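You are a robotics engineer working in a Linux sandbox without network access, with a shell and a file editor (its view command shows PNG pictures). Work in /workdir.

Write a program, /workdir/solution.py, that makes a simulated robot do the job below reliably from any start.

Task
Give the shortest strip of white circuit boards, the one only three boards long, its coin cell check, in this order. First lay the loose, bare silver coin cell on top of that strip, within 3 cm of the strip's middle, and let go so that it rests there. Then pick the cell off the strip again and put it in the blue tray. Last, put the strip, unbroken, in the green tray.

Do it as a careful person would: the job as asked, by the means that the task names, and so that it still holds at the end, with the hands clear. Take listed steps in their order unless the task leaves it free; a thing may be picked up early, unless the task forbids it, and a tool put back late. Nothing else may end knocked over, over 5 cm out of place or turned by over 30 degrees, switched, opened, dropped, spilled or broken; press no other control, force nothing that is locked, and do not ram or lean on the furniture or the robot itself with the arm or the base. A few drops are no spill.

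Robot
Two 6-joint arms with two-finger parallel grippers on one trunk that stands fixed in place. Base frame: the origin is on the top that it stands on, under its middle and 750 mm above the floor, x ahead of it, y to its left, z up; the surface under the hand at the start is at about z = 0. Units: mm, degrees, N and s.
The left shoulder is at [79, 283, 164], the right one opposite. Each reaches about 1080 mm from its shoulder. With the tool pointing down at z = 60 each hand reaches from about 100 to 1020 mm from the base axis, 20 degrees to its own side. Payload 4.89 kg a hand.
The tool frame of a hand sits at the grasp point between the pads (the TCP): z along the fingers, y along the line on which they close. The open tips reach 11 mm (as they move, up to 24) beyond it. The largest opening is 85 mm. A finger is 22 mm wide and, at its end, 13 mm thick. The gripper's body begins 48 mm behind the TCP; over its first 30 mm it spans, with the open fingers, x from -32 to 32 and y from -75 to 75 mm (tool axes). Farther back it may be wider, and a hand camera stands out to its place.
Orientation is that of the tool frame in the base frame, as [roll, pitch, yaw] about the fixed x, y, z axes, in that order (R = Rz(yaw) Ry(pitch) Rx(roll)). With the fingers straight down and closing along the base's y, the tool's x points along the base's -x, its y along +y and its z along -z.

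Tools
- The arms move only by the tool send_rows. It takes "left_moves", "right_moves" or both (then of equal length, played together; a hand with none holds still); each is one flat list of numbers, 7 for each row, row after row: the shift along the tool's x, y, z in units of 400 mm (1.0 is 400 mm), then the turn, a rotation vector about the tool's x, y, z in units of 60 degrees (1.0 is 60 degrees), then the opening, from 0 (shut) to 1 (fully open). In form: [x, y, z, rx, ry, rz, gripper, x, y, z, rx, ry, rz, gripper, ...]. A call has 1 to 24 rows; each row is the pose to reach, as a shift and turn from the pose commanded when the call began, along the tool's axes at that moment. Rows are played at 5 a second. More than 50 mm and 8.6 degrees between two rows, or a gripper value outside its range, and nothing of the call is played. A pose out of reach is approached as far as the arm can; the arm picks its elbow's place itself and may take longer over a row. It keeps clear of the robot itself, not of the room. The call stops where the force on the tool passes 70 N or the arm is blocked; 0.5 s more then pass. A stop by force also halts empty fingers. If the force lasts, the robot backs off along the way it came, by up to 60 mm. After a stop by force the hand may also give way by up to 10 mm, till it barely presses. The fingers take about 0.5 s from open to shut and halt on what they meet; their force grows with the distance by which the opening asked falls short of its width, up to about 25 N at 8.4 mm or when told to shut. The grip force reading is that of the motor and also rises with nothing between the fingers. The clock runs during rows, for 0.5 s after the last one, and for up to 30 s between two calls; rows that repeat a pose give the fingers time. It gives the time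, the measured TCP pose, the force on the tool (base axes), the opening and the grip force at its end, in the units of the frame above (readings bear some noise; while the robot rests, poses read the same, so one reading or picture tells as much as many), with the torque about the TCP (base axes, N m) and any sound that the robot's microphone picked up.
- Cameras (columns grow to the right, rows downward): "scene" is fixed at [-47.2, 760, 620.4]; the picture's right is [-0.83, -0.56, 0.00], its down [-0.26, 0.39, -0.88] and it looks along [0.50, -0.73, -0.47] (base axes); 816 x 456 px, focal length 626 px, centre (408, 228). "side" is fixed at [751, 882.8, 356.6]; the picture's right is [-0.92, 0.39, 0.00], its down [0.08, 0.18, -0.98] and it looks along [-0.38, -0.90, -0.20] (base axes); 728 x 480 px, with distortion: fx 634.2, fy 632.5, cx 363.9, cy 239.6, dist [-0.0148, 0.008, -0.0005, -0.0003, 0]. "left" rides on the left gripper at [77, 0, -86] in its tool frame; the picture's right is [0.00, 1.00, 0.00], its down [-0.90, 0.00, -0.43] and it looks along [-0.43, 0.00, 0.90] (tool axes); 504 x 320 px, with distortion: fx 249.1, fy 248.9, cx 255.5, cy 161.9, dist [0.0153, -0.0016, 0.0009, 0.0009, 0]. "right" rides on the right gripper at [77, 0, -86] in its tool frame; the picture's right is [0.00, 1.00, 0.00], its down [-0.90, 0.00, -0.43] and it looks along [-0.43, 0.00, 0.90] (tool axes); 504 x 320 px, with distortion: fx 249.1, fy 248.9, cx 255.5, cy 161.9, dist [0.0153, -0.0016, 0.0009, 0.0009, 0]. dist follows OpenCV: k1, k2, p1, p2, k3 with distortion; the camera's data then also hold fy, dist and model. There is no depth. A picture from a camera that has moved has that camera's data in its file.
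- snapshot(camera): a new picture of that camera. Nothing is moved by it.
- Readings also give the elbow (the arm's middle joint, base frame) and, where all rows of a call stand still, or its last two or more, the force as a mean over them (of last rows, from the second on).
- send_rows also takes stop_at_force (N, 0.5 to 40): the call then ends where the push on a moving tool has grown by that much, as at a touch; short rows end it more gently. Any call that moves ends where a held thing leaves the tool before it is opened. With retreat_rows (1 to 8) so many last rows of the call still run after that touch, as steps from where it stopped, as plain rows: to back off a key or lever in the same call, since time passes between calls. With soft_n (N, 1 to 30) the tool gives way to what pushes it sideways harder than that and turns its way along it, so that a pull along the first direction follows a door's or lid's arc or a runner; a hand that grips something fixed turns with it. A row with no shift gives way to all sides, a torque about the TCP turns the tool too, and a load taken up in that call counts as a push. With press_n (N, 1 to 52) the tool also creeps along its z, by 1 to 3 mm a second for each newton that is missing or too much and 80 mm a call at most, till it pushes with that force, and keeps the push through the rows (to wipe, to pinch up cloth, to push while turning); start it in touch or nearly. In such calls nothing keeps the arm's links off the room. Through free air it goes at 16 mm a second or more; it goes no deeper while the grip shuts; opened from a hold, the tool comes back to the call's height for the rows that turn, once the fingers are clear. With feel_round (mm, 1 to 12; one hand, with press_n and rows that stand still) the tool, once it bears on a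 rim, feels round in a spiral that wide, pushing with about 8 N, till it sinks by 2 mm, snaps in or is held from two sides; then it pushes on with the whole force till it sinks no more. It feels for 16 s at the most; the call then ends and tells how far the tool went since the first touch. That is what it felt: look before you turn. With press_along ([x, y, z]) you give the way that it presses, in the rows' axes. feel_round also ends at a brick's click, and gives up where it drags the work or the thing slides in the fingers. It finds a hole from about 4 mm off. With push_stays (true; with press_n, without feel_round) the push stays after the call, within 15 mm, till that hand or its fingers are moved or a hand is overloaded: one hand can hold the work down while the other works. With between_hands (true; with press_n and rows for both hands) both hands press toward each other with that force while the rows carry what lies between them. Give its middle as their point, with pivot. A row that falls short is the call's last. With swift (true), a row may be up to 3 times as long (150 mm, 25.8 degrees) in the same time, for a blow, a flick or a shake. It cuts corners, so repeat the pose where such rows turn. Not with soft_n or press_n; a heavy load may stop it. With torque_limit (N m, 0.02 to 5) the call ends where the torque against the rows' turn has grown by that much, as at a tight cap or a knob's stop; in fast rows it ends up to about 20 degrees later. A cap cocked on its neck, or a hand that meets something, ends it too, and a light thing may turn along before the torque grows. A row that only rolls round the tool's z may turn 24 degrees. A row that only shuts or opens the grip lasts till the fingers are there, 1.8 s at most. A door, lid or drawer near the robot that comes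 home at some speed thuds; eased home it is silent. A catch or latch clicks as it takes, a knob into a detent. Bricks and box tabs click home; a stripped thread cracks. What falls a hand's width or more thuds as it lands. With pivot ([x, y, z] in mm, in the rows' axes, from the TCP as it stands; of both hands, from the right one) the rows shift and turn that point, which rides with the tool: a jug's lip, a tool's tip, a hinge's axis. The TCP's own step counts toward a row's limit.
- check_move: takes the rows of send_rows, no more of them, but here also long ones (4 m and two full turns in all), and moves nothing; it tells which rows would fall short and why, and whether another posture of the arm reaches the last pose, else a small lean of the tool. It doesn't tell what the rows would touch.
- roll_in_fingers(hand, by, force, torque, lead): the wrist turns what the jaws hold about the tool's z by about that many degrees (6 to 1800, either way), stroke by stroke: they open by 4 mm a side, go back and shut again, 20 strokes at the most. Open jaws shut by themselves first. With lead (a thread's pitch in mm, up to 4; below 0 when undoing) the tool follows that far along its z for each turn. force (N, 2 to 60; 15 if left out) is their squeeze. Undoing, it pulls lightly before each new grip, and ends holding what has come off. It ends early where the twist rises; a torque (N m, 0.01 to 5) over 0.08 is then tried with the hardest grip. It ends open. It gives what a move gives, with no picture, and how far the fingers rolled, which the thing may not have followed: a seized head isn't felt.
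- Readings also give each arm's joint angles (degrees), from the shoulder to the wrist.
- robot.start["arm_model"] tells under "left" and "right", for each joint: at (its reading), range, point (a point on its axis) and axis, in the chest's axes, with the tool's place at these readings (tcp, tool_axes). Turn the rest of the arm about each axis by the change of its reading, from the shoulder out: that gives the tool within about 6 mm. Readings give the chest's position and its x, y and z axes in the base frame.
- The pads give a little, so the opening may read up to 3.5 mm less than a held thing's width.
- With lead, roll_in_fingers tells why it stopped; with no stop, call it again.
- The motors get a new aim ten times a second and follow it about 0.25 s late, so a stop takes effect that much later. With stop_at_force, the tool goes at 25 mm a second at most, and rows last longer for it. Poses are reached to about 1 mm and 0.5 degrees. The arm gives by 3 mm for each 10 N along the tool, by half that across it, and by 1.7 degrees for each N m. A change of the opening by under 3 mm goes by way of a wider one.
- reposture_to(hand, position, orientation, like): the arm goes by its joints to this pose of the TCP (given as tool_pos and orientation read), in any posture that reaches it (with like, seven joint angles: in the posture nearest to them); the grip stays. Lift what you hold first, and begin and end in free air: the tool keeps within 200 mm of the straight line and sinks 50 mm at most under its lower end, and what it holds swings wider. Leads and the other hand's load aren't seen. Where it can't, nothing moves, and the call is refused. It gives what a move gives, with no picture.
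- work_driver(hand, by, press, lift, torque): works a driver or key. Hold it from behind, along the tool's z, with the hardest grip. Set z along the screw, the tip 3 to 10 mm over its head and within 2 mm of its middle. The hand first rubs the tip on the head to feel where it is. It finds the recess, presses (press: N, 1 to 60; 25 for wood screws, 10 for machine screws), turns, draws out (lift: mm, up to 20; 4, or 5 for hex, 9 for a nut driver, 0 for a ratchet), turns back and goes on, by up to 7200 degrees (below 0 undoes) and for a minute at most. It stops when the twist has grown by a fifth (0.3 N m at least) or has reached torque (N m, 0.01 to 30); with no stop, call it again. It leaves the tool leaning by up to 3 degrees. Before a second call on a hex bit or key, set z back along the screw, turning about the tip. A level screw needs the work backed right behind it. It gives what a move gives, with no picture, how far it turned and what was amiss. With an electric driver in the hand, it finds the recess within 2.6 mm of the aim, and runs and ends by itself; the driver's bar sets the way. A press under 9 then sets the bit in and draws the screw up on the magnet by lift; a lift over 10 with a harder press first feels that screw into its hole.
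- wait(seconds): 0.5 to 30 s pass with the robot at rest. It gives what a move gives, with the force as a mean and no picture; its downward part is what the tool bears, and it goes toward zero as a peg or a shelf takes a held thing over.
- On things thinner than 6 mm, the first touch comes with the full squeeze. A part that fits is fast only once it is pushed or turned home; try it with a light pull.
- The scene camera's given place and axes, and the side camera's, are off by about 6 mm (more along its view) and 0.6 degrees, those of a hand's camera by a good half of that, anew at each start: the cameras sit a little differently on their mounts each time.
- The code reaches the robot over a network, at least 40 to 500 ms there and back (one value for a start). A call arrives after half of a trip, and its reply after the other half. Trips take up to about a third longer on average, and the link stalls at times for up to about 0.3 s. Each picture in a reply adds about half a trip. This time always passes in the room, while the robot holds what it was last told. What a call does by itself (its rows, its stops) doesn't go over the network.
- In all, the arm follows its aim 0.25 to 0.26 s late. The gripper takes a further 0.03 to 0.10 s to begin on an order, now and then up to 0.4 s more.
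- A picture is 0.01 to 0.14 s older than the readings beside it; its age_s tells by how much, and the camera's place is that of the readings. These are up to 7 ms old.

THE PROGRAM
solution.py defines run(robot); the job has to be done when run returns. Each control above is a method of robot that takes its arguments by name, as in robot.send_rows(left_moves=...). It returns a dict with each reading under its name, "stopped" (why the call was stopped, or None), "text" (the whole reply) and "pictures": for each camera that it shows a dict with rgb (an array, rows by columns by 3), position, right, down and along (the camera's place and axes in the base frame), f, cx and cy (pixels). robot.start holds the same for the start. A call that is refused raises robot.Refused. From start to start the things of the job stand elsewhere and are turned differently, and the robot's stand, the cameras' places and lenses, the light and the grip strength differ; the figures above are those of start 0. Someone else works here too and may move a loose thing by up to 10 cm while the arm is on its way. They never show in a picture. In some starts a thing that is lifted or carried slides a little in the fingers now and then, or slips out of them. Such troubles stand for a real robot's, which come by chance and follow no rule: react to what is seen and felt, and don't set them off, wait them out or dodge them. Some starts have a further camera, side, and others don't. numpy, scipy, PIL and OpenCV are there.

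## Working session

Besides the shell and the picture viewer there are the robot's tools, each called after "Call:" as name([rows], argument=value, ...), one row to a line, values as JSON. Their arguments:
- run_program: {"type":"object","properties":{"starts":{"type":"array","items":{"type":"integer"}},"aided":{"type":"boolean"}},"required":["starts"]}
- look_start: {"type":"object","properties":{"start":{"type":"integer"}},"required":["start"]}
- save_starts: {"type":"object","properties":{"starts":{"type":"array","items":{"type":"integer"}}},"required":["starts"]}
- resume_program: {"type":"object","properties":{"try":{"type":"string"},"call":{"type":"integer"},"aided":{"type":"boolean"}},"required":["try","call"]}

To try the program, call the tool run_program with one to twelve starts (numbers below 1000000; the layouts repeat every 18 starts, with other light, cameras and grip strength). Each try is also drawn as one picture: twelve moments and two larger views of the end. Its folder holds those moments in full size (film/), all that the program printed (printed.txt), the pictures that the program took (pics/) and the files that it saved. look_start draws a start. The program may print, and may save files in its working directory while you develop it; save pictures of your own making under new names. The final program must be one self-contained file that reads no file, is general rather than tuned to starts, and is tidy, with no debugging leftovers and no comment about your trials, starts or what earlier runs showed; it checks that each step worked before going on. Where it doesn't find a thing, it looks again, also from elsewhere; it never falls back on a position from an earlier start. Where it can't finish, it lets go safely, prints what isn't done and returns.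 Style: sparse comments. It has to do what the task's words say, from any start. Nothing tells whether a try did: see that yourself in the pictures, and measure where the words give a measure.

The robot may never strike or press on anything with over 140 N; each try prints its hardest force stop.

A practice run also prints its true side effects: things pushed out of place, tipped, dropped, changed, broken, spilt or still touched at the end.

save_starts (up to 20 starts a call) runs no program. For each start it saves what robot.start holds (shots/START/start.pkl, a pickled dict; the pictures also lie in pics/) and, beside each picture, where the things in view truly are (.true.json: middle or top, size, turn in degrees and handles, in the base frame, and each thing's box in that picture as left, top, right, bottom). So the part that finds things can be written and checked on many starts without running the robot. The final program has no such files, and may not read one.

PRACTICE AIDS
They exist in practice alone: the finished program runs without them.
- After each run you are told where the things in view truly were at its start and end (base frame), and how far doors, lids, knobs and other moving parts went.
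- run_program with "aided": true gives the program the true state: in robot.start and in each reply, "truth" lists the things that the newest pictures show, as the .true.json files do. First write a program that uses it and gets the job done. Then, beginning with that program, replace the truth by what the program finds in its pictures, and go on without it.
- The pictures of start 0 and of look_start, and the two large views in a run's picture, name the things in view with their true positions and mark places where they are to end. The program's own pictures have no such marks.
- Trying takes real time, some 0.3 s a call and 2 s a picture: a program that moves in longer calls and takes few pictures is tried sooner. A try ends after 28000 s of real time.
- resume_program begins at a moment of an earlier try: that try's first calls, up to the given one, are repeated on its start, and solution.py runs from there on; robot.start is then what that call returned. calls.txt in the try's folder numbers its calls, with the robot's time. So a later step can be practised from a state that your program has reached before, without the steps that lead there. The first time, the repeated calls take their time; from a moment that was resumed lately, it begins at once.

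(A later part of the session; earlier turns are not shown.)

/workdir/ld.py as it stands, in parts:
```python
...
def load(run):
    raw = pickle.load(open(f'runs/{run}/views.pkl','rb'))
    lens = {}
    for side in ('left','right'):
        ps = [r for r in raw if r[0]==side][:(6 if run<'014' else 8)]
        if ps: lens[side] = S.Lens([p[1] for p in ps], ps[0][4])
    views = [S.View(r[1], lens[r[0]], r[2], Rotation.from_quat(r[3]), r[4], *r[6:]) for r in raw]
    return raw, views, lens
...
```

Call:
run_program(starts=[117,118,119,120,121,122,123,124,125])

```text
start 117: the program ran to its end; ended at 265 s after 109 calls; force stops 0; side effects: none; picture: runs/023_start117/film.png
truly, at the start (base frame, mm): coin cell middle [610.0, 204.0, 2.0], turned 124.0 degrees; shortest circuit board strip middle [560.0, 87.0, 3.0], turned 9.0 degrees; parts tray middle [695.0, -120.0, 18.0], turned 90.0 degrees; parts tray middle [675.0, 50.0, 18.0], turned 90.0 degrees; clipper lever middle [625.0, -215.0, 7.0], turned to -0.0 degrees (shut 0.0, open 35.0); camera rig middle [614.0, 327.0, 22.0], turned 90.0 degrees; nail clipper middle [624.0, -216.0, 3.0], turned to 0.0 degrees (shut -100.0, open 100.0); door key middle [635.0, -238.0, 1.0], turned to 0.0 degrees (shut -100.0, open 100.0); key bunch middle [612.0, -249.0, 2.0], turned 90.0 degrees; camera lead middle [545.0, 296.0, 3.0]; plastic pry pick middle [619.0, -271.0, 2.0], turned 90.0 degrees; camera lead middle [514.0, 353.0, 11.0]; camera lead middle [516.0, 365.0, 12.0]; record button middle [435.0, 383.0, 42.0], slid to -0.0 (shut 0.0, open 2.0); camera lead middle [523.0, 369.0, 3.0]; bundled lead middle [481.0, 294.0, 11.0], turned 90.0 degrees
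truly, at the end (base frame, mm): coin cell middle [696.0, -121.0, 6.0], turned 3.0 degrees; shortest circuit board strip middle [675.0, 50.0, 7.0], turned 0.0 degrees; parts tray middle [695.0, -120.0, 18.0], turned 90.0 degrees; parts tray middle [675.0, 50.0, 18.0], turned 90.0 degrees; record button middle [435.0, 383.0, 42.0], slid to -0.0 (shut 0.0, open 2.0); clipper lever middle [625.0, -215.0, 7.0], turned to -0.0 degrees (shut 0.0, open 35.0); nail clipper middle [624.0, -216.0, 3.0], turned to 0.0 degrees (shut -100.0, open 100.0); door key middle [635.0, -238.0, 1.0], turned to 0.0 degrees (shut -100.0, open 100.0); recorder box middle [439.0, 382.0, 21.0], turned 70.0 degrees; power bank lead middle [414.0, 454.0, 6.0]; strip of 7 circuit boards middle [491.0, 574.0, 22.0], turned -127.0 degrees; key bunch middle [612.0, -249.0, 2.0], turned 90.0 degrees; strip of 10 circuit boards middle [537.0, 474.0, 9.0], turned -125.0 degrees; strip of 13 circuit boards middle [526.0, 552.0, 16.0], turned -123.0 degrees; plastic pry pick middle [619.0, -271.0, 2.0], turned 90.0 degrees; strip of 13 circuit boards middle [544.0, 540.0, 9.0], turned -125.0 degrees
truly, parts that move: clipper lever turns from 0 (shut) to 35 (open) degrees: -0 at the start, -0 to -0 on the way, -0 at the end; nail clipper turns from -100 (shut) to 100 (open) degrees: 0 at the start, 0 to 0 on the way, 0 at the end; door key turns from -100 (shut) to 100 (open) degrees: 0 at the start, 0 to 0 on the way, 0 at the end; record button slides from 0 (shut) to 2 (open) mm: -0 at the start, -0 to -0 on the way, -0 at the end; fan rotor turns from 0 (shut) to 360 (open) degrees: 0 at the start, 0 to 0 on the way, 0 at the end; socket switch turns from -11 (shut) to 11 (open) degrees: -11 at the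 start, -11 to -11 on the way, -11 at the end; key link turns from -80 (shut) to 80 (open) degrees: 0 at the start, 0 to 0 on the way, 0 at the end
Done: the cell was laid on the strip and is in the blue tray; the strip is in the green tray.

start 118: the program ran to its end; ended at 255 s after 108 calls; force stops 0; side effects: none; picture: runs/023_start118/film.png
truly, at the start (base frame, mm): coin cell middle [653.0, 132.0, 2.0], turned 143.0 degrees; shortest circuit board strip middle [560.0, -13.0, 3.0], turned 9.0 degrees; parts tray middle [695.0, -220.0, 18.0], turned 90.0 degrees; parts tray middle [675.0, -50.0, 18.0], turned 90.0 degrees; clipper lever middle [625.0, -315.0, 7.0], turned to -0.0 degrees (shut 0.0, open 35.0); strip of 13 circuit boards middle [416.0, -318.0, 27.0], turned 74.0 degrees; nail clipper middle [624.0, -316.0, 3.0], turned to 0.0 degrees (shut -100.0, open 100.0); strip of 14 circuit boards middle [429.0, -310.0, 16.0], turned -91.0 degrees; strip of 13 circuit boards middle [437.0, -346.0, 15.0], turned -94.0 degrees; key bunch middle [612.0, -349.0, 2.0], turned 90.0 degrees; strip of 14 circuit boards middle [440.0, -315.0, 9.0], turned 91.0 degrees; plastic pry pick middle [619.0, -371.0, 2.0], turned 90.0 degrees; door key middle [635.0, -338.0, 1.0], turned to 0.0 degrees (shut -100.0, open 100.0); strip of 14 circuit boards middle [423.0, -251.0, 17.0], turned -82.0 degrees; strip of 15 circuit boards middle [442.0, -308.0, 3.0], turned -89.0 degrees; strip of 15 circuit boards middle [442.0, -271.0, 4.0], turned -87.0 degrees
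truly, at the end (base frame, mm): coin cell middle [694.0, -219.0, 6.0], turned 20.0 degrees; shortest circuit board strip middle [674.0, -51.0, 7.0], turned 0.0 degrees; parts tray middle [695.0, -220.0, 18.0], turned 90.0 degrees; parts tray middle [675.0, -50.0, 18.0], turned 90.0 degrees; strip of 7 circuit boards middle [491.0, 474.0, 22.0], turned -127.0 degrees; clipper lever middle [625.0, -315.0, 7.0], turned to -0.0 degrees (shut 0.0, open 35.0); nail clipper middle [624.0, -316.0, 3.0], turned to 0.0 degrees (shut -100.0, open 100.0); door key middle [635.0, -338.0, 1.0], turned to 0.0 degrees (shut -100.0, open 100.0); strip of 13 circuit boards middle [526.0, 452.0, 16.0], turned -123.0 degrees; key bunch middle [612.0, -349.0, 2.0], turned 90.0 degrees; strip of 13 circuit boards middle [544.0, 440.0, 9.0], turned -125.0 degrees; tester arm middle [362.0, 657.0, 55.0], turned to -40.0 degrees (shut -40.0, open 0.0); plastic pry pick middle [619.0, -371.0, 2.0], turned 90.0 degrees; mobile phone middle [659.0, -404.0, 5.0], turned 122.0 degrees; strip of 14 circuit boards middle [559.0, 469.0, 3.0], turned 54.0 degrees; power bank lead middle [414.0, 354.0, 6.0]
truly, parts that move: clipper lever turns from 0 (shut) to 35 (open) degrees: -0 at the start, -0 to -0 on the way, -0 at the end; nail clipper turns from -100 (shut) to 100 (open) degrees: 0 at the start, 0 to 0 on the way, 0 at the end; door key turns from -100 (shut) to 100 (open) degrees: 0 at the start, 0 to 0 on the way, 0 at the end; fan rotor turns from 0 (shut) to 360 (open) degrees: 0 at the start, 0 to 0 on the way, 0 at the end; tester arm turns from -40 (shut) to 0 (open) degrees: -40 at the start, -40 to -40 on the way, -40 at the end; record button slides from 0 (shut) to 2 (open)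 mm: -0 at the start, -0 to -0 on the way, -0 at the end; socket switch turns from -11 (shut) to 11 (open) degrees: -11 at the start, -11 to -11 on the way, -11 at the end; key link turns from -80 (shut) to 80 (open) degrees: 0 at the start, 0 to 0 on the way, 0 at the end
Done: the cell was laid on the strip and is in the blue tray; the strip is in the green tray.

start 119: the program ran to its end; ended at 236 s after 108 calls; force stops 0; side effects: none; picture: runs/023_start119/film.png
truly, at the start (base frame, mm): coin cell middle [485.0, 205.0, 2.0], turned 149.0 degrees; shortest circuit board strip middle [510.0, 137.0, 3.0], turned 9.0 degrees; parts tray middle [645.0, -70.0, 18.0], turned 90.0 degrees; parts tray middle [625.0, 100.0, 18.0], turned 90.0 degrees; clipper lever middle [575.0, -165.0, 7.0], turned to -0.0 degrees (shut 0.0, open 35.0); nail clipper middle [574.0, -166.0, 3.0], turned to 0.0 degrees (shut -100.0, open 100.0); key bunch middle [562.0, -199.0, 2.0], turned 90.0 degrees; door key middle [585.0, -188.0, 1.0], turned to 0.0 degrees (shut -100.0, open 100.0); plastic pry pick middle [569.0, -221.0, 2.0], turned 90.0 degrees; camera rig middle [564.0, 377.0, 22.0], turned 90.0 degrees; mobile phone middle [609.0, -254.0, 5.0], turned 122.0 degrees; strip of 14 circuit boards middle [379.0, -160.0, 16.0], turned -91.0 degrees; strip of 13 circuit boards middle [387.0, -196.0, 15.0], turned -94.0 degrees; strip of 13 circuit boards middle [366.0, -168.0, 27.0], turned 74.0 degrees; strip of 14 circuit boards middle [390.0, -165.0, 9.0], turned 91.0 degrees; camera lead middle [680.0, 270.0, 3.0]
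truly, at the end (base frame, mm): coin cell middle [644.0, -69.0, 6.0], turned 180.0 degrees; shortest circuit board strip middle [624.0, 100.0, 7.0], turned -1.0 degrees; parts tray middle [645.0, -70.0, 18.0], turned 90.0 degrees; parts tray middle [625.0, 100.0, 18.0], turned 90.0 degrees; clipper lever middle [575.0, -165.0, 7.0], turned to -0.0 degrees (shut 0.0, open 35.0); nail clipper middle [574.0, -166.0, 3.0], turned to 0.0 degrees (shut -100.0, open 100.0); door key middle [585.0, -188.0, 1.0], turned to 0.0 degrees (shut -100.0, open 100.0); parts tray middle [410.0, -560.0, 18.0], turned 87.0 degrees; key bunch middle [562.0, -199.0, 2.0], turned 90.0 degrees; plastic pry pick middle [569.0, -221.0, 2.0], turned 90.0 degrees; mobile phone middle [609.0, -254.0, 5.0], turned 122.0 degrees; camera lead plug middle [689.0, 170.0, 3.0], turned 90.0 degrees; strip of 15 circuit boards middle [392.0, -121.0, 4.0], turned -87.0 degrees; strip of 15 circuit boards middle [381.0, -98.0, 9.0], turned -87.0 degrees; strip of 14 circuit boards middle [373.0, -101.0, 17.0], turned -82.0 degrees; strip of 14 circuit boards middle [383.0, -77.0, 3.0], turned -82.0 degrees
truly, parts that move: clipper lever turns from 0 (shut) to 35 (open) degrees: -0 at the start, -0 to -0 on the way, -0 at the end; nail clipper turns from -100 (shut) to 100 (open) degrees: 0 at the start, 0 to 0 on the way, 0 at the end; door key turns from -100 (shut) to 100 (open) degrees: 0 at the start, 0 to 0 on the way, 0 at the end; record button slides from 0 (shut) to 2 (open) mm: -0 at the start, -0 to -0 on the way, -0 at the end; fan rotor turns from 0 (shut) to 360 (open) degrees: 0 at the start, 0 to 0 on the way, 0 at the end; socket switch turns from -11 (shut) to 11 (open) degrees: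 -11 at the start, -11 to -11 on the way, -11 at the end; key link turns from -80 (shut) to 80 (open) degrees: 0 at the start, 0 to 0 on the way, 0 at the end
Done: the cell was laid on the strip and is in the blue tray; the strip is in the green tray.

start 120: the program ran to its end; ended at 238 s after 107 calls; force stops 0; side effects: none; picture: runs/023_start120/film.png
truly, at the start (base frame, mm): coin cell middle [493.0, -8.0, 2.0], turned 75.0 degrees; shortest circuit board strip middle [510.0, 87.0, 3.0], turned 9.0 degrees; parts tray middle [645.0, -120.0, 18.0], turned 90.0 degrees; parts tray middle [625.0, 50.0, 18.0], turned 90.0 degrees; fume fan middle [363.0, 115.0, 60.0], turned 92.0 degrees; fan rotor middle [362.0, 115.0, 60.0], turned to 0.0 degrees (shut 0.0, open 360.0); camera rig middle [564.0, 327.0, 22.0], turned 90.0 degrees; small circuit board middle [443.0, 221.0, 3.0], turned -155.0 degrees; camera lead middle [495.0, 296.0, 3.0]; bundled lead middle [431.0, 294.0, 11.0], turned 90.0 degrees; clipper lever middle [575.0, -215.0, 7.0], turned to -0.0 degrees (shut 0.0, open 35.0); camera lead middle [680.0, 220.0, 3.0]; nail clipper middle [574.0, -216.0, 3.0], turned to 0.0 degrees (shut -100.0, open 100.0); key bunch middle [562.0, -249.0, 2.0], turned 90.0 degrees; camera lead plug middle [689.0, 120.0, 3.0], turned 90.0 degrees; camera lead middle [464.0, 353.0, 11.0]
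truly, at the end (base frame, mm): coin cell middle [643.0, -120.0, 5.0], turned 67.0 degrees; shortest circuit board strip middle [623.0, 51.0, 7.0], turned 0.0 degrees; parts tray middle [645.0, -120.0, 17.0], turned 90.0 degrees; parts tray middle [625.0, 50.0, 18.0], turned 90.0 degrees; clipper lever middle [575.0, -215.0, 7.0], turned to -0.0 degrees (shut 0.0, open 35.0); nail clipper middle [574.0, -216.0, 3.0], turned to 0.0 degrees (shut -100.0, open 100.0); door key middle [585.0, -238.0, 1.0], turned to 0.0 degrees (shut -100.0, open 100.0); key bunch middle [562.0, -249.0, 2.0], turned 90.0 degrees; parts tray middle [410.0, -610.0, 18.0], turned 87.0 degrees; plastic pry pick middle [569.0, -271.0, 2.0], turned 90.0 degrees; mobile phone middle [609.0, -304.0, 5.0], turned 122.0 degrees; camera lead plug middle [689.0, 120.0, 3.0], turned 90.0 degrees; strip of 14 circuit boards middle [372.0, -286.0, 3.0], turned -93.0 degrees; strip of 13 circuit boards middle [385.0, -257.0, 9.0], turned 88.0 degrees; strip of 13 circuit boards middle [387.0, -246.0, 15.0], turned -94.0 degrees; strip of 14 circuit boards middle [393.0, -250.0, 3.0], turned -92.0 degrees
truly, parts that move: fan rotor turns from 0 (shut) to 360 (open) degrees: 0 at the start, 0 to 0 on the way, 0 at the end; clipper lever turns from 0 (shut) to 35 (open) degrees: -0 at the start, -0 to -0 on the way, -0 at the end; nail clipper turns from -100 (shut) to 100 (open) degrees: 0 at the start, 0 to 0 on the way, 0 at the end; record button slides from 0 (shut) to 2 (open) mm: -0 at the start, -0 to -0 on the way, -0 at the end; door key turns from -100 (shut) to 100 (open) degrees: 0 at the start, 0 to 0 on the way, 0 at the end; socket switch turns from -11 (shut) to 11 (open) degrees: -11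 at the start, -11 to -11 on the way, -11 at the end; key link turns from -80 (shut) to 80 (open) degrees: 0 at the start, 0 to 0 on the way, 0 at the end
Done: the cell was laid on the strip and is in the blue tray; the strip is in the green tray.

start 121: the program ran to its end; ended at 301 s after 122 calls; force stops 0; side effects: none; picture: runs/023_start121/film.png
truly, at the start (base frame, mm): coin cell middle [608.0, 285.0, 2.0], turned 156.0 degrees; shortest circuit board strip middle [510.0, 137.0, 3.0], turned 9.0 degrees; parts tray middle [645.0, -70.0, 18.0], turned 90.0 degrees; parts tray middle [625.0, 100.0, 18.0], turned 90.0 degrees; clipper lever middle [575.0, -165.0, 7.0], turned to -0.0 degrees (shut 0.0, open 35.0); nail clipper middle [574.0, -166.0, 3.0], turned to 0.0 degrees (shut -100.0, open 100.0); key bunch middle [562.0, -199.0, 2.0], turned 90.0 degrees; door key middle [585.0, -188.0, 1.0], turned to 0.0 degrees (shut -100.0, open 100.0); plastic pry pick middle [569.0, -221.0, 2.0], turned 90.0 degrees; mobile phone middle [609.0, -254.0, 5.0], turned 122.0 degrees; strip of 14 circuit boards middle [379.0, -160.0, 16.0], turned -91.0 degrees; strip of 13 circuit boards middle [366.0, -168.0, 27.0], turned 74.0 degrees; strip of 15 circuit boards middle [392.0, -121.0, 4.0], turned -87.0 degrees; strip of 14 circuit boards middle [390.0, -165.0, 9.0], turned 91.0 degrees; strip of 14 circuit boards middle [373.0, -101.0, 17.0], turned -82.0 degrees; strip of 13 circuit boards middle [387.0, -196.0, 15.0], turned -94.0 degrees
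truly, at the end (base frame, mm): coin cell middle [644.0, -72.0, 6.0], turned 44.0 degrees; shortest circuit board strip middle [626.0, 100.0, 7.0], turned 0.0 degrees; parts tray middle [645.0, -70.0, 18.0], turned 90.0 degrees; parts tray middle [625.0, 100.0, 18.0], turned 90.0 degrees; clipper lever middle [575.0, -165.0, 7.0], turned to -0.0 degrees (shut 0.0, open 35.0); nail clipper middle [574.0, -166.0, 3.0], turned to 0.0 degrees (shut -100.0, open 100.0); parts tray middle [410.0, -560.0, 18.0], turned 87.0 degrees; door key middle [585.0, -188.0, 1.0], turned to 0.0 degrees (shut -100.0, open 100.0); key bunch middle [562.0, -199.0, 2.0], turned 90.0 degrees; plastic pry pick middle [569.0, -221.0, 2.0], turned 90.0 degrees; mobile phone middle [609.0, -254.0, 5.0], turned 122.0 degrees; camera lead plug middle [689.0, 170.0, 3.0], turned 90.0 degrees; strip of 14 circuit boards middle [372.0, -236.0, 3.0], turned -93.0 degrees; strip of 15 circuit boards middle [392.0, -121.0, 4.0], turned -87.0 degrees; strip of 15 circuit boards middle [381.0, -98.0, 9.0], turned -87.0 degrees; strip of 14 circuit boards middle [373.0, -101.0, 17.0], turned -82.0 degrees
truly, parts that move: clipper lever turns from 0 (shut) to 35 (open) degrees: -0 at the start, -0 to -0 on the way, -0 at the end; nail clipper turns from -100 (shut) to 100 (open) degrees: 0 at the start, 0 to 0 on the way, 0 at the end; door key turns from -100 (shut) to 100 (open) degrees: 0 at the start, 0 to 0 on the way, 0 at the end; record button slides from 0 (shut) to 2 (open) mm: -0 at the start, -0 to -0 on the way, -0 at the end; fan rotor turns from 0 (shut) to 360 (open) degrees: 0 at the start, 0 to 0 on the way, 0 at the end; socket switch turns from -11 (shut) to 11 (open) degrees: -11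 at the start, -11 to -11 on the way, -11 at the end; key link turns from -80 (shut) to 80 (open) degrees: 0 at the start, 0 to 0 on the way, 0 at the end
The cell slipped out of the fingers.
Done: the cell was laid on the strip and is in the blue tray; the strip is in the green tray.

start 122: the program ran to its end; ended at 243 s after 108 calls; force stops 0; side effects: none; picture: runs/023_start122/film.png
truly, at the start (base frame, mm): coin cell middle [593.0, 276.0, 2.0], turned 19.0 degrees; shortest circuit board strip middle [510.0, 137.0, 3.0], turned 9.0 degrees; parts tray middle [645.0, -70.0, 18.0], turned 90.0 degrees; parts tray middle [625.0, 100.0, 18.0], turned 90.0 degrees; clipper lever middle [575.0, -165.0, 7.0], turned to -0.0 degrees (shut 0.0, open 35.0); nail clipper middle [574.0, -166.0, 3.0], turned to 0.0 degrees (shut -100.0, open 100.0); door key middle [585.0, -188.0, 1.0], turned to 0.0 degrees (shut -100.0, open 100.0); key bunch middle [562.0, -199.0, 2.0], turned 90.0 degrees; plastic pry pick middle [569.0, -221.0, 2.0], turned 90.0 degrees; strip of 14 circuit boards middle [373.0, -101.0, 17.0], turned -82.0 degrees; strip of 15 circuit boards middle [381.0, -98.0, 9.0], turned -87.0 degrees; strip of 15 circuit boards middle [392.0, -121.0, 4.0], turned -87.0 degrees; strip of 14 circuit boards middle [383.0, -77.0, 3.0], turned -82.0 degrees; strip of 14 circuit boards middle [385.0, -41.0, 3.0], turned 100.0 degrees; strip of 14 circuit boards middle [379.0, -160.0, 16.0], turned -91.0 degrees; fume fan middle [363.0, 165.0, 60.0], turned 92.0 degrees
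truly, at the end (base frame, mm): coin cell middle [645.0, -69.0, 6.0], turned -91.0 degrees; shortest circuit board strip middle [625.0, 101.0, 7.0], turned 0.0 degrees; parts tray middle [645.0, -70.0, 18.0], turned 90.0 degrees; parts tray middle [625.0, 100.0, 18.0], turned 90.0 degrees; clipper lever middle [575.0, -165.0, 7.0], turned to -0.0 degrees (shut 0.0, open 35.0); nail clipper middle [574.0, -166.0, 3.0], turned to 0.0 degrees (shut -100.0, open 100.0); parts tray middle [410.0, -560.0, 18.0], turned 87.0 degrees; door key middle [585.0, -188.0, 1.0], turned to 0.0 degrees (shut -100.0, open 100.0); key bunch middle [562.0, -199.0, 2.0], turned 90.0 degrees; plastic pry pick middle [569.0, -221.0, 2.0], turned 90.0 degrees; mobile phone middle [609.0, -254.0, 5.0], turned 122.0 degrees; camera lead plug middle [689.0, 170.0, 3.0], turned 90.0 degrees; strip of 15 circuit boards middle [392.0, -121.0, 4.0], turned -87.0 degrees; strip of 15 circuit boards middle [381.0, -98.0, 9.0], turned -87.0 degrees; strip of 14 circuit boards middle [373.0, -101.0, 17.0], turned -82.0 degrees; strip of 14 circuit boards middle [383.0, -77.0, 3.0], turned -82.0 degrees
truly, parts that move: clipper lever turns from 0 (shut) to 35 (open) degrees: -0 at the start, -0 to -0 on the way, -0 at the end; nail clipper turns from -100 (shut) to 100 (open) degrees: 0 at the start, 0 to 0 on the way, 0 at the end; door key turns from -100 (shut) to 100 (open) degrees: 0 at the start, 0 to 0 on the way, 0 at the end; record button slides from 0 (shut) to 2 (open) mm: -0 at the start, -0 to -0 on the way, -0 at the end; fan rotor turns from 0 (shut) to 360 (open) degrees: 0 at the start, 0 to 0 on the way, 0 at the end; socket switch turns from -11 (shut) to 11 (open) degrees: -11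 at the start, -11 to -11 on the way, -11 at the end; key link turns from -80 (shut) to 80 (open) degrees: 0 at the start, 0 to 0 on the way, 0 at the end
Done: the cell was laid on the strip and is in the blue tray; the strip is in the green tray.

start 123: the program ran to its end; ended at 255 s after 108 calls; force stops 0; side effects: none; picture: runs/023_start123/film.png
truly, at the start (base frame, mm): coin cell middle [635.0, 184.0, 2.0], turned -179.0 degrees; shortest circuit board strip middle [560.0, 87.0, 3.0], turned 9.0 degrees; parts tray middle [695.0, -120.0, 18.0], turned 90.0 degrees; parts tray middle [675.0, 50.0, 18.0], turned 90.0 degrees; strip of 14 circuit boards middle [423.0, -151.0, 17.0], turned -82.0 degrees; strip of 15 circuit boards middle [431.0, -148.0, 9.0], turned -87.0 degrees; clipper lever middle [625.0, -215.0, 7.0], turned to -0.0 degrees (shut 0.0, open 35.0); strip of 15 circuit boards middle [442.0, -171.0, 4.0], turned -87.0 degrees; strip of 14 circuit boards middle [433.0, -127.0, 3.0], turned -82.0 degrees; strip of 13 circuit boards middle [416.0, -218.0, 27.0], turned 74.0 degrees; strip of 14 circuit boards middle [429.0, -210.0, 16.0], turned -91.0 degrees; nail clipper middle [624.0, -216.0, 3.0], turned to 0.0 degrees (shut -100.0, open 100.0); strip of 14 circuit boards middle [421.0, -181.0, 12.0], turned 94.0 degrees; strip of 14 circuit boards middle [435.0, -91.0, 3.0], turned 100.0 degrees; strip of 11 circuit boards middle [395.0, -182.0, 23.0], turned 87.0 degrees; strip of 14 circuit boards middle [440.0, -215.0, 9.0], turned 91.0 degrees
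truly, at the end (base frame, mm): coin cell middle [694.0, -120.0, 6.0], turned -117.0 degrees; shortest circuit board strip middle [675.0, 48.0, 7.0], turned 0.0 degrees; parts tray middle [695.0, -119.0, 18.0], turned 90.0 degrees; parts tray middle [675.0, 50.0, 18.0], turned 90.0 degrees; record button middle [435.0, 383.0, 42.0], slid to -0.0 (shut 0.0, open 2.0); clipper lever middle [625.0, -215.0, 7.0], turned to -0.0 degrees (shut 0.0, open 35.0); nail clipper middle [624.0, -216.0, 3.0], turned to 0.0 degrees (shut -100.0, open 100.0); recorder box middle [439.0, 382.0, 21.0], turned 70.0 degrees; power bank lead middle [414.0, 454.0, 6.0]; door key middle [635.0, -238.0, 1.0], turned to 0.0 degrees (shut -100.0, open 100.0); strip of 7 circuit boards middle [491.0, 574.0, 22.0], turned -127.0 degrees; strip of 13 circuit boards middle [526.0, 552.0, 16.0], turned -123.0 degrees; strip of 10 circuit boards middle [537.0, 474.0, 9.0], turned -125.0 degrees; key bunch middle [612.0, -249.0, 2.0], turned 90.0 degrees; strip of 13 circuit boards middle [544.0, 540.0, 9.0], turned -125.0 degrees; plastic pry pick middle [619.0, -271.0, 2.0], turned 90.0 degrees
truly, parts that move: clipper lever turns from 0 (shut) to 35 (open) degrees: -0 at the start, -0 to -0 on the way, -0 at the end; nail clipper turns from -100 (shut) to 100 (open) degrees: 0 at the start, 0 to 0 on the way, 0 at the end; record button slides from 0 (shut) to 2 (open) mm: -0 at the start, -0 to -0 on the way, -0 at the end; door key turns from -100 (shut) to 100 (open) degrees: 0 at the start, 0 to 0 on the way, 0 at the end; fan rotor turns from 0 (shut) to 360 (open) degrees: 0 at the start, 0 to 0 on the way, 0 at the end; socket switch turns from -11 (shut) to 11 (open) degrees: -11 at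 the start, -11 to -11 on the way, -11 at the end; key link turns from -80 (shut) to 80 (open) degrees: 0 at the start, 0 to 0 on the way, 0 at the end
Done: the cell was laid on the strip and is in the blue tray; the strip is in the green tray.

start 124: the program ran to its end; ended at 264 s after 108 calls; force stops 0; side effects: none; picture: runs/023_start124/film.png
truly, at the start (base frame, mm): coin cell middle [519.0, 55.0, 2.0], turned -32.0 degrees; shortest circuit board strip middle [560.0, 87.0, 3.0], turned 9.0 degrees; parts tray middle [695.0, -120.0, 18.0], turned 90.0 degrees; parts tray middle [675.0, 50.0, 18.0], turned 90.0 degrees; camera rig middle [614.0, 327.0, 22.0], turned 90.0 degrees; clipper lever middle [625.0, -215.0, 7.0], turned to -0.0 degrees (shut 0.0, open 35.0); camera lead middle [545.0, 296.0, 3.0]; nail clipper middle [624.0, -216.0, 3.0], turned to 0.0 degrees (shut -100.0, open 100.0); camera lead middle [516.0, 365.0, 12.0]; camera lead middle [514.0, 353.0, 11.0]; key bunch middle [612.0, -249.0, 2.0], turned 90.0 degrees; door key middle [635.0, -238.0, 1.0], turned to 0.0 degrees (shut -100.0, open 100.0); plastic pry pick middle [619.0, -271.0, 2.0], turned 90.0 degrees; camera lead middle [523.0, 369.0, 3.0]; camera lead middle [730.0, 220.0, 3.0]; record button middle [435.0, 383.0, 42.0], slid to -0.0 (shut 0.0, open 2.0)
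truly, at the end (base frame, mm): coin cell middle [693.0, -121.0, 6.0], turned -63.0 degrees; shortest circuit board strip middle [675.0, 48.0, 7.0], turned 0.0 degrees; parts tray middle [695.0, -120.0, 18.0], turned 90.0 degrees; parts tray middle [675.0, 50.0, 18.0], turned 90.0 degrees; record button middle [435.0, 383.0, 42.0], slid to -0.0 (shut 0.0, open 2.0); clipper lever middle [625.0, -215.0, 7.0], turned to -0.0 degrees (shut 0.0, open 35.0); nail clipper middle [624.0, -216.0, 3.0], turned to 0.0 degrees (shut -100.0, open 100.0); door key middle [635.0, -238.0, 1.0], turned to 0.0 degrees (shut -100.0, open 100.0); recorder box middle [439.0, 382.0, 21.0], turned 70.0 degrees; power bank lead middle [414.0, 454.0, 6.0]; strip of 7 circuit boards middle [491.0, 574.0, 22.0], turned -127.0 degrees; strip of 13 circuit boards middle [526.0, 552.0, 16.0], turned -123.0 degrees; strip of 10 circuit boards middle [537.0, 474.0, 9.0], turned -125.0 degrees; key bunch middle [612.0, -249.0, 2.0], turned 90.0 degrees; plastic pry pick middle [619.0, -271.0, 2.0], turned 90.0 degrees; strip of 13 circuit boards middle [544.0, 540.0, 9.0], turned -125.0 degrees
truly, parts that move: clipper lever turns from 0 (shut) to 35 (open) degrees: -0 at the start, -0 to -0 on the way, -0 at the end; nail clipper turns from -100 (shut) to 100 (open) degrees: 0 at the start, 0 to 0 on the way, 0 at the end; door key turns from -100 (shut) to 100 (open) degrees: 0 at the start, 0 to 0 on the way, 0 at the end; record button slides from 0 (shut) to 2 (open) mm: -0 at the start, -0 to -0 on the way, -0 at the end; fan rotor turns from 0 (shut) to 360 (open) degrees: 0 at the start, 0 to 0 on the way, 0 at the end; socket switch turns from -11 (shut) to 11 (open) degrees: -11 at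 the start, -11 to -11 on the way, -11 at the end; key link turns from -80 (shut) to 80 (open) degrees: 0 at the start, 0 to 0 on the way, 0 at the end
Done: the cell was laid on the strip and is in the blue tray; the strip is in the green tray.

start 125: the program ran to its end; ended at 251 s after 109 calls; force stops 0; side effects: none; picture: runs/023_start125/film.png
truly, at the start (base frame, mm): coin cell middle [474.0, 178.0, 2.0], turned -56.0 degrees; shortest circuit board strip middle [510.0, 137.0, 3.0], turned 9.0 degrees; parts tray middle [645.0, -70.0, 18.0], turned 90.0 degrees; parts tray middle [625.0, 100.0, 18.0], turned 90.0 degrees; clipper lever middle [575.0, -165.0, 7.0], turned to -0.0 degrees (shut 0.0, open 35.0); nail clipper middle [574.0, -166.0, 3.0], turned to 0.0 degrees (shut -100.0, open 100.0); door key middle [585.0, -188.0, 1.0], turned to 0.0 degrees (shut -100.0, open 100.0); key bunch middle [562.0, -199.0, 2.0], turned 90.0 degrees; plastic pry pick middle [569.0, -221.0, 2.0], turned 90.0 degrees; strip of 14 circuit boards middle [373.0, -101.0, 17.0], turned -82.0 degrees; mobile phone middle [609.0, -254.0, 5.0], turned 122.0 degrees; strip of 15 circuit boards middle [392.0, -121.0, 4.0], turned -87.0 degrees; strip of 14 circuit boards middle [379.0, -160.0, 16.0], turned -91.0 degrees; strip of 15 circuit boards middle [381.0, -98.0, 9.0], turned -87.0 degrees; strip of 13 circuit boards middle [366.0, -168.0, 27.0], turned 74.0 degrees; strip of 14 circuit boards middle [390.0, -165.0, 9.0], turned 91.0 degrees
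truly, at the end (base frame, mm): coin cell middle [649.0, -71.0, 6.0], turned -178.0 degrees; shortest circuit board strip middle [626.0, 99.0, 7.0], turned 0.0 degrees; parts tray middle [645.0, -70.0, 18.0], turned 90.0 degrees; parts tray middle [625.0, 100.0, 18.0], turned 90.0 degrees; clipper lever middle [575.0, -165.0, 7.0], turned to -0.0 degrees (shut 0.0, open 35.0); nail clipper middle [574.0, -166.0, 3.0], turned to 0.0 degrees (shut -100.0, open 100.0); parts tray middle [410.0, -560.0, 18.0], turned 87.0 degrees; door key middle [585.0, -188.0, 1.0], turned to 0.0 degrees (shut -100.0, open 100.0); key bunch middle [562.0, -199.0, 2.0], turned 90.0 degrees; plastic pry pick middle [569.0, -221.0, 2.0], turned 90.0 degrees; mobile phone middle [609.0, -254.0, 5.0], turned 122.0 degrees; camera lead plug middle [689.0, 170.0, 3.0], turned 90.0 degrees; strip of 15 circuit boards middle [392.0, -121.0, 4.0], turned -87.0 degrees; strip of 15 circuit boards middle [381.0, -98.0, 9.0], turned -87.0 degrees; strip of 14 circuit boards middle [373.0, -101.0, 17.0], turned -82.0 degrees; strip of 14 circuit boards middle [383.0, -77.0, 3.0], turned -82.0 degrees
truly, parts that move: clipper lever turns from 0 (shut) to 35 (open) degrees: -0 at the start, -0 to -0 on the way, -0 at the end; nail clipper turns from -100 (shut) to 100 (open) degrees: 0 at the start, 0 to 0 on the way, 0 at the end; door key turns from -100 (shut) to 100 (open) degrees: 0 at the start, 0 to 0 on the way, 0 at the end; record button slides from 0 (shut) to 2 (open) mm: -0 at the start, -0 to -0 on the way, -0 at the end; fan rotor turns from 0 (shut) to 360 (open) degrees: 0 at the start, 0 to 0 on the way, 0 at the end; socket switch turns from -11 (shut) to 11 (open) degrees: -11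 at the start, -11 to -11 on the way, -11 at the end
Done: the cell was laid on the strip and is in the blue tray; the strip is in the green tray.
```

View /workdir/runs/023_start121/film.png

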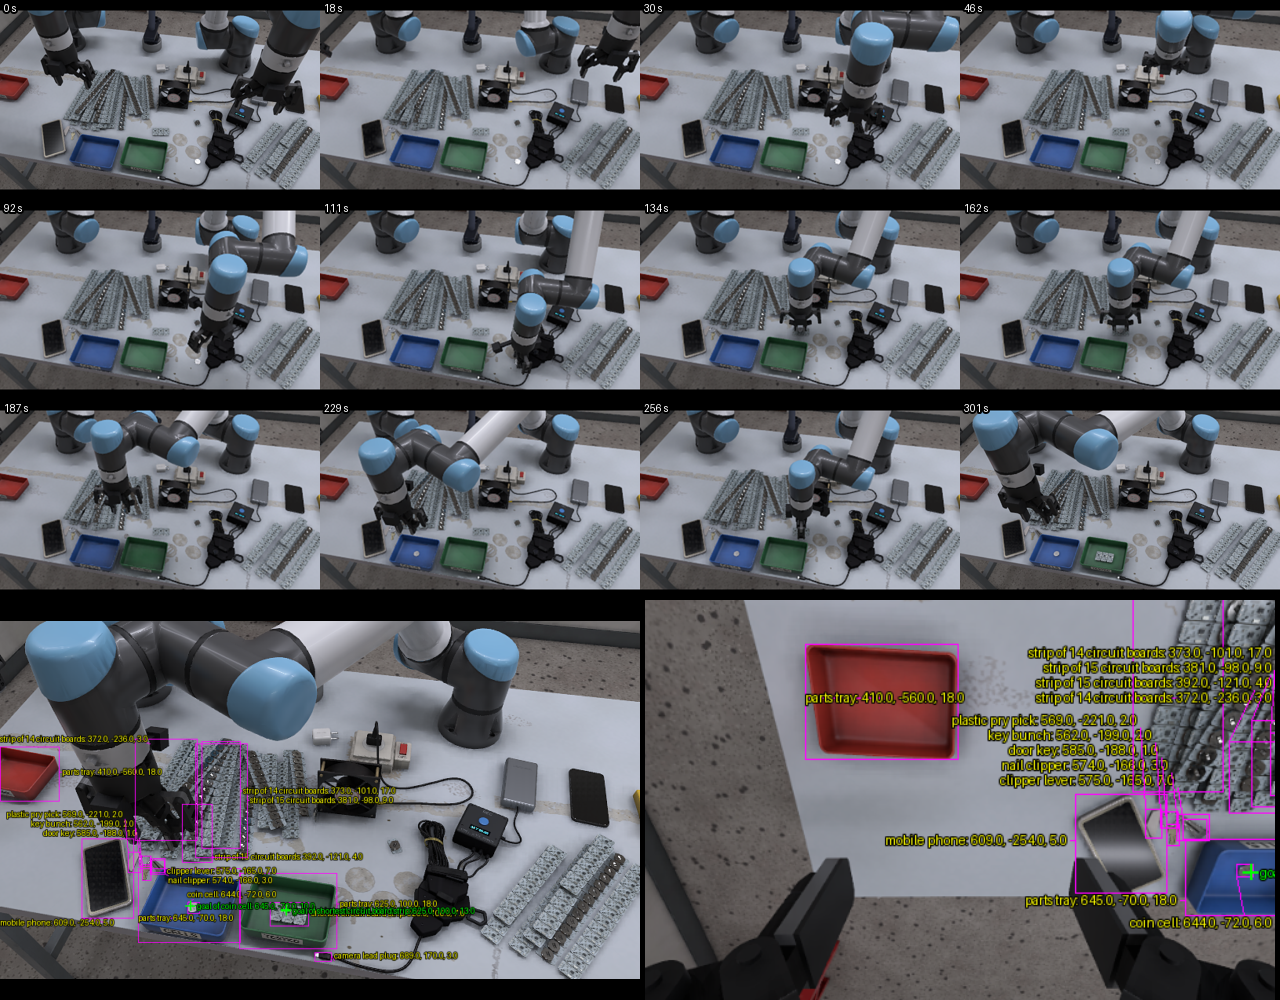

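```bash
cd /workdir; ls runs/023_start121/pics | tr '\n' ' '; echo; cut -c1-170 runs/023_start121/calls.txt | sed -n 30,125p; cat runs/023_start121/pics/$(ls runs/023_start121/pics | grep json | tail -1)
```

```text
000_left.json 000_left.png 000_right.json 000_right.png 000_scene.json 000_scene.png 000_side.json 000_side.png 003_right.json 003_right.png 006_right.json 006_right.png 008_right.json 008_right.png 011_right.json 011_right.png 013_right.json 013_right.png 016_right.json 016_right.png 018_right.json 018_right.png 021_right.json 021_right.png 025_left.json 025_left.png 027_left.json 027_left.png 030_left.json 030_left.png 032_left.json 032_left.png 035_left.json 035_left.png 037_left.json 037_left.png 040_left.json 040_left.png 042_left.json 042_left.png 045_left.json 045_left.png 048_left.json 048_left.png 055_left.json 055_left.png 063_left.json 063_left.png 073_left.json 073_left.png 075_left.json 075_left.png 081_left.json 081_left.png 093_left.json 093_left.png 099_left.json 099_left.png 107_left.json 107_left.png 116_left.json 116_left.png 118_left.json 118_left.png 120_left.json 120_left.png 125_left.json 125_left.png 134_left.json 134_left.png 143_left.json 143_left.png 145_left.json 145_left.png 147_left.json 147_left.png 149_left.json 149_left.png 
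30 43.8 s snapshot
31 46.2 s send_rows
32 46.6 s snapshot
33 48.9 s send_rows
34 49.3 s snapshot
35 60.6 s send_rows
36 61.0 s snapshot
37 92.0 s send_rows
38 92.4 s snapshot
39 96.5 s send_rows
40 98.8 s send_rows
41 104.5 s send_rows
42 106.0 s send_rows
43 106.4 s snapshot
44 108.9 s send_rows
45 111.2 s send_rows
46 114.1 s send_rows
47 115.9 s send_rows
48 126.0 s send_rows
49 126.5 s snapshot
50 130.9 s send_rows
51 133.3 s send_rows
52 135.5 s send_rows
53 138.2 s send_rows
54 140.1 s send_rows
55 142.4 s send_rows
56 143.9 s send_rows
57 144.3 s snapshot
58 146.9 s send_rows
59 147.3 s snapshot
60 149.9 s send_rows
61 151.4 s send_rows
62 157.2 s send_rows
63 158.9 s send_rows
64 159.3 s snapshot
65 161.8 s send_rows
66 163.9 s send_rows
67 167.2 s send_rows
68 168.9 s send_rows
69 175.9 s send_rows
70 178.0 s send_rows
71 179.8 s send_rows
72 181.9 s send_rows
73 183.2 s send_rows
74 183.6 s snapshot
75 186.8 s send_rows
76 188.3 s send_rows
77 194.0 s send_rows
78 195.9 s send_rows
79 196.3 s snapshot
80 198.8 s send_rows
81 201.2 s send_rows
82 204.1 s send_rows
83 206.0 s send_rows
84 215.9 s send_rows
85 216.3 s snapshot
86 217.9 s send_rows
87 220.5 s send_rows
88 222.8 s send_rows
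89 225.0 s send_rows
90 226.8 s send_rows
91 229.1 s send_rows
92 230.3 s send_rows
93 230.8 s snapshot
94 233.6 s send_rows
95 233.9 s snapshot
96 237.3 s send_rows
97 237.6 s snapshot
98 242.0 s send_rows
99 243.8 s send_rows
100 249.0 s send_rows
101 249.5 s snapshot
102 255.6 s send_rows
103 257.8 s send_rows
104 259.3 s send_rows
105 262.0 s send_rows
106 263.9 s send_rows
107 272.7 s send_rows
108 273.0 s snapshot
109 274.9 s send_rows
110 277.3 s send_rows
111 279.6 s send_rows
112 282.0 s send_rows
113 283.9 s send_rows
114 286.1 s send_rows
115 289.9 s send_rows
116 290.2 s snapshot
117 293.4 s send_rows
118 293.8 s snapshot
119 296.9 s send_rows
120 297.2 s snapshot
121 299.9 s send_rows
122 300.3 s snapshot
{"position": [592.0, -69.3, 348.5], "right": [0.0038, 1.0, 0.0013], "down": [0.9029, -0.004, 0.4297], "along": [0.4297, -0.0005, -0.9029], "f": 249.1, "cx": 255.5, "cy": 161.9, "fy": 248.9, "dist": [0.0153, -0.0016, 0.0009, 0.0009, 0], "model": "radial", "age_s": 0.039}
```

```bash
cd /workdir; cat > chk.py <<'E'
import sys, json, glob, re, numpy as np, cv2
from PIL import Image
true = {117:(560,87),118:(560,-13),119:(510,137),120:(510,87),121:(510,137),122:(510,137),123:(560,87),124:(560,87),125:(510,137)}
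def strip_true(s):
    if s in true: return true[s]
    for f in glob.glob(f'shots/{s%18}/pics/*.true.json')+glob.glob(f'shots/{s%18}/*.true.json'):
        d=json.load(open(f)); d=d if isinstance(d,list) else d.get('things',d)
        for t in d:
            if 'shortest' in json.dumps(t): return tuple(t['middle'][:2])
def warp(f, xy, z, half=50, step=0.4):
    p=json.load(open(f)); im=np.array(Image.open(f[:-5]+'.png').convert('RGB'))
    n=int(half/step); x,y=np.meshgrid(np.arange(-n,n)*step+xy[0],np.arange(-n,n)*step+xy[1],indexing='ij')
    q=(np.dstack([x,y,np.full(x.shape,z)])-p['position'])@np.array([p['right'],p['down'],p['along']]).T
    uv=(q[...,:2]/q[...,2:]*p['f']+(p['cx']-.5,p['cy']-.5)).astype(np.float32)
    o=cv2.remap(im,uv,None,cv2.INTER_CUBIC); cv2.circle(o,(n,n),int(30/step),(255,0,0),1); return o
tiles=[]
for d in sorted(sum([glob.glob(a) for a in sys.argv[1:]],[])):
    s=int(d.split('start')[1]); xy=strip_true(s)
    fs=[f for f in sorted(glob.glob(d+'/pics/*.json')) if '/000_' not in f][16:]
    ps=[json.load(open(f))['position'] for f in fs]
    low=[i for i,p in enumerate(ps) if p[2]<170]
    i=next(i for i in range(low[1],len(ps)) if ps[i][2]>220)
    t=warp(fs[i],xy,9); cv2.putText(t,f'{s} {fs[i].split("/")[-1][:3]}',(4,16),0,0.55,(255,255,0),2); tiles.append(t)
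    print(s,xy,fs[i],ps[i])
while len(tiles)%6: tiles.append(tiles[0]*0)
Image.fromarray(np.vstack([np.hstack(tiles[i:i+6]) for i in range(0,len(tiles),6)])).save('v/laid.png')
E
python3 chk.py 'runs/022_*' 'runs/023_*'; cat runs/022_*/printed.txt runs/023_*/printed.txt | sort | uniq -c
```

```text
     18 Done: the cell was laid on the strip and is in the blue tray; the strip is in the green tray.
      1 The cell slipped out of the fingers.Traceback (most recent call last):
  File "/workdir/chk.py", line 18, in <module>
    s=int(d.split('start')[1]); xy=strip_true(s)
                                   ~~~~~~~~~~^^^
  File "/workdir/chk.py", line 9, in strip_true
    if 'shortest' in json.dumps(t): return tuple(t['middle'][:2])
                                                 ~^^^^^^^^^^
KeyError: 'middle'
```

```bash
cd /workdir; f=$(ls shots/0/pics/*.true.json | head -1); python3 -c "
import json,sys
d=json.load(open('$f')); d=d if isinstance(d,list) else d.get('things',d)
print([t for t in d if 'shortest' in json.dumps(t)])"
```

```text
[{'name': 'shortest circuit board strip', 'centre': [510.0, 87.0, 3.0], 'size': [34.0, 63.0, 6.0], 'yaw': 9.0, 'tilt': 180, 'foot_top_z': [0.0, 6.0], 'box': [-1, -2, 52, 10]}]
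```

```bash
cd /workdir; sed -i "s/t\['middle'\]/t['centre']/" chk.py; python3 chk.py 'runs/022_*' 'runs/023_*'
```

```text
108 (510.0, 87.0) runs/022_start108/pics/072_left.json [455.1, 88.5, 260.5]
109 (560.0, -13.0) runs/022_start109/pics/094_left.json [503.6, -11.5, 262.2]
110 (560.0, 87.0) runs/022_start110/pics/069_left.json [500.3, 85.4, 260.6]
111 (560.0, 137.0) runs/022_start111/pics/073_left.json [502.1, 138.0, 260.7]
112 (510.0, 187.0) runs/022_start112/pics/071_left.json [452.9, 186.5, 260.8]
113 (560.0, 87.0) runs/022_start113/pics/072_left.json [501.4, 87.4, 260.9]
114 (560.0, 87.0) runs/022_start114/pics/071_left.json [499.1, 89.4, 263.3]
115 (560.0, 87.0) runs/022_start115/pics/071_left.json [502.4, 88.6, 260.8]
116 (510.0, 87.0) runs/022_start116/pics/071_left.json [451.5, 85.5, 261.6]
117 (560, 87) runs/023_start117/pics/073_left.json [501.2, 86.8, 260.1]
118 (560, -13) runs/023_start118/pics/071_left.json [501.5, -14.5, 260.3]
119 (510, 137) runs/023_start119/pics/070_left.json [450.7, 138.4, 261.1]
120 (510, 87) runs/023_start120/pics/070_left.json [453.3, 88.1, 261.4]
121 (510, 137) runs/023_start121/pics/073_left.json [452.6, 136.0, 261.1]
122 (510, 137) runs/023_start122/pics/072_left.json [453.7, 137.4, 260.7]
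123 (560, 87) runs/023_start123/pics/072_left.json [499.2, 86.7, 261.0]
124 (560, 87) runs/023_start124/pics/072_left.json [501.9, 86.6, 260.5]
125 (510, 137) runs/023_start125/pics/071_left.json [451.5, 137.6, 261.4]
```

View /workdir/v/laid.png

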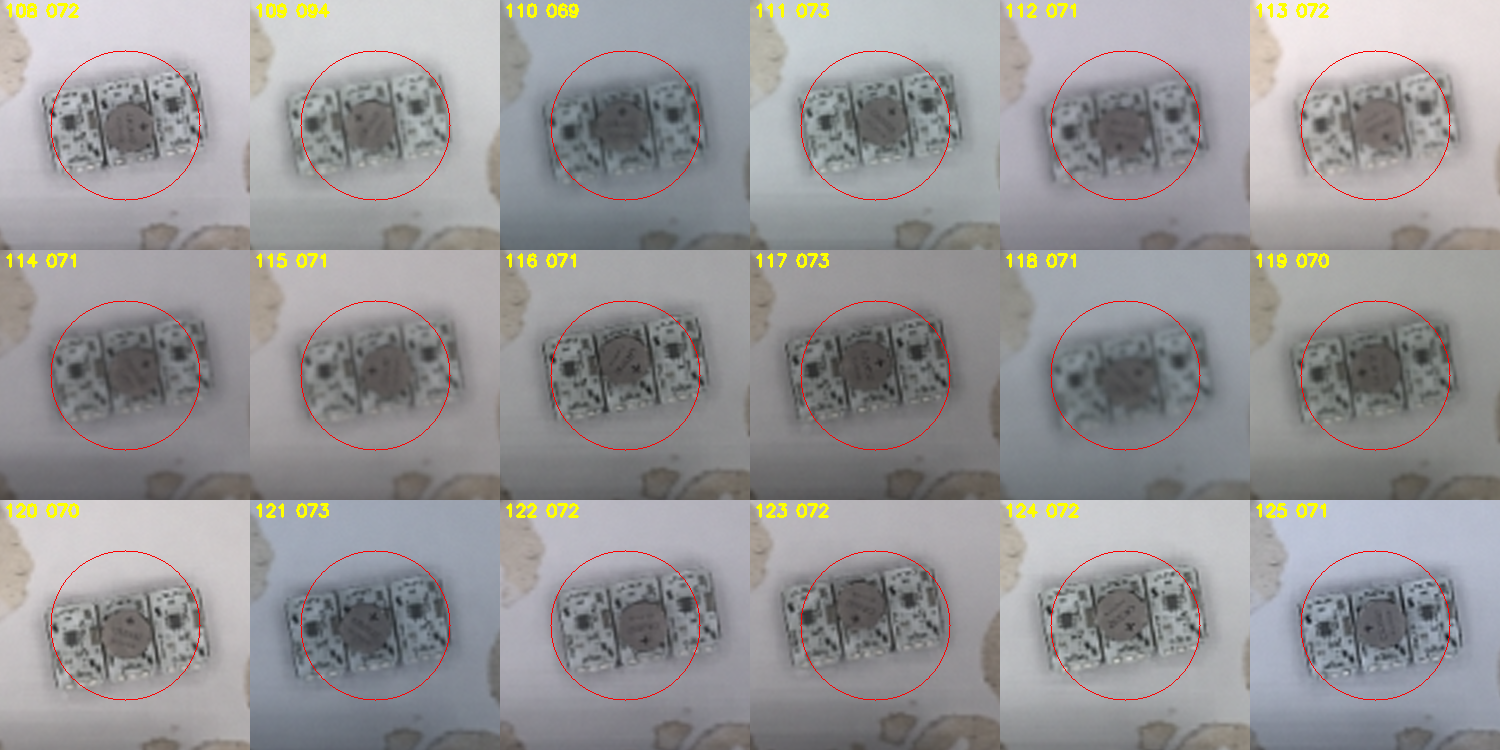

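```bash
cd /workdir; cat > sh2.py <<'E'
import sys, glob, json, numpy as np, cv2
from PIL import Image
tiles=[]
for spec in sys.argv[2:]:
    d,a,b=spec.split(':')
    for f in sorted(glob.glob(f'runs/{d}/pics/*.png')):
        n=int(f.split('/')[-1][:3])
        if int(a)<=n<=int(b):
            t=np.array(Image.open(f).convert('RGB')).copy(); p=json.load(open(f[:-4]+'.json'))['position']
            cv2.putText(t,f'{d[-3:]} {n} {[round(v) for v in p]}',(4,18),0,0.6,(255,255,0),2); tiles.append(t)
while len(tiles)%3: tiles.append(tiles[0]*0)
Image.fromarray(np.vstack([np.hstack(tiles[i:i+3]) for i in range(0,len(tiles),3)])).save(sys.argv[1])
E
python3 sh2.py v/a.png 022_start109:43:94 023_start121:81:107
```

```text
(no output)
```

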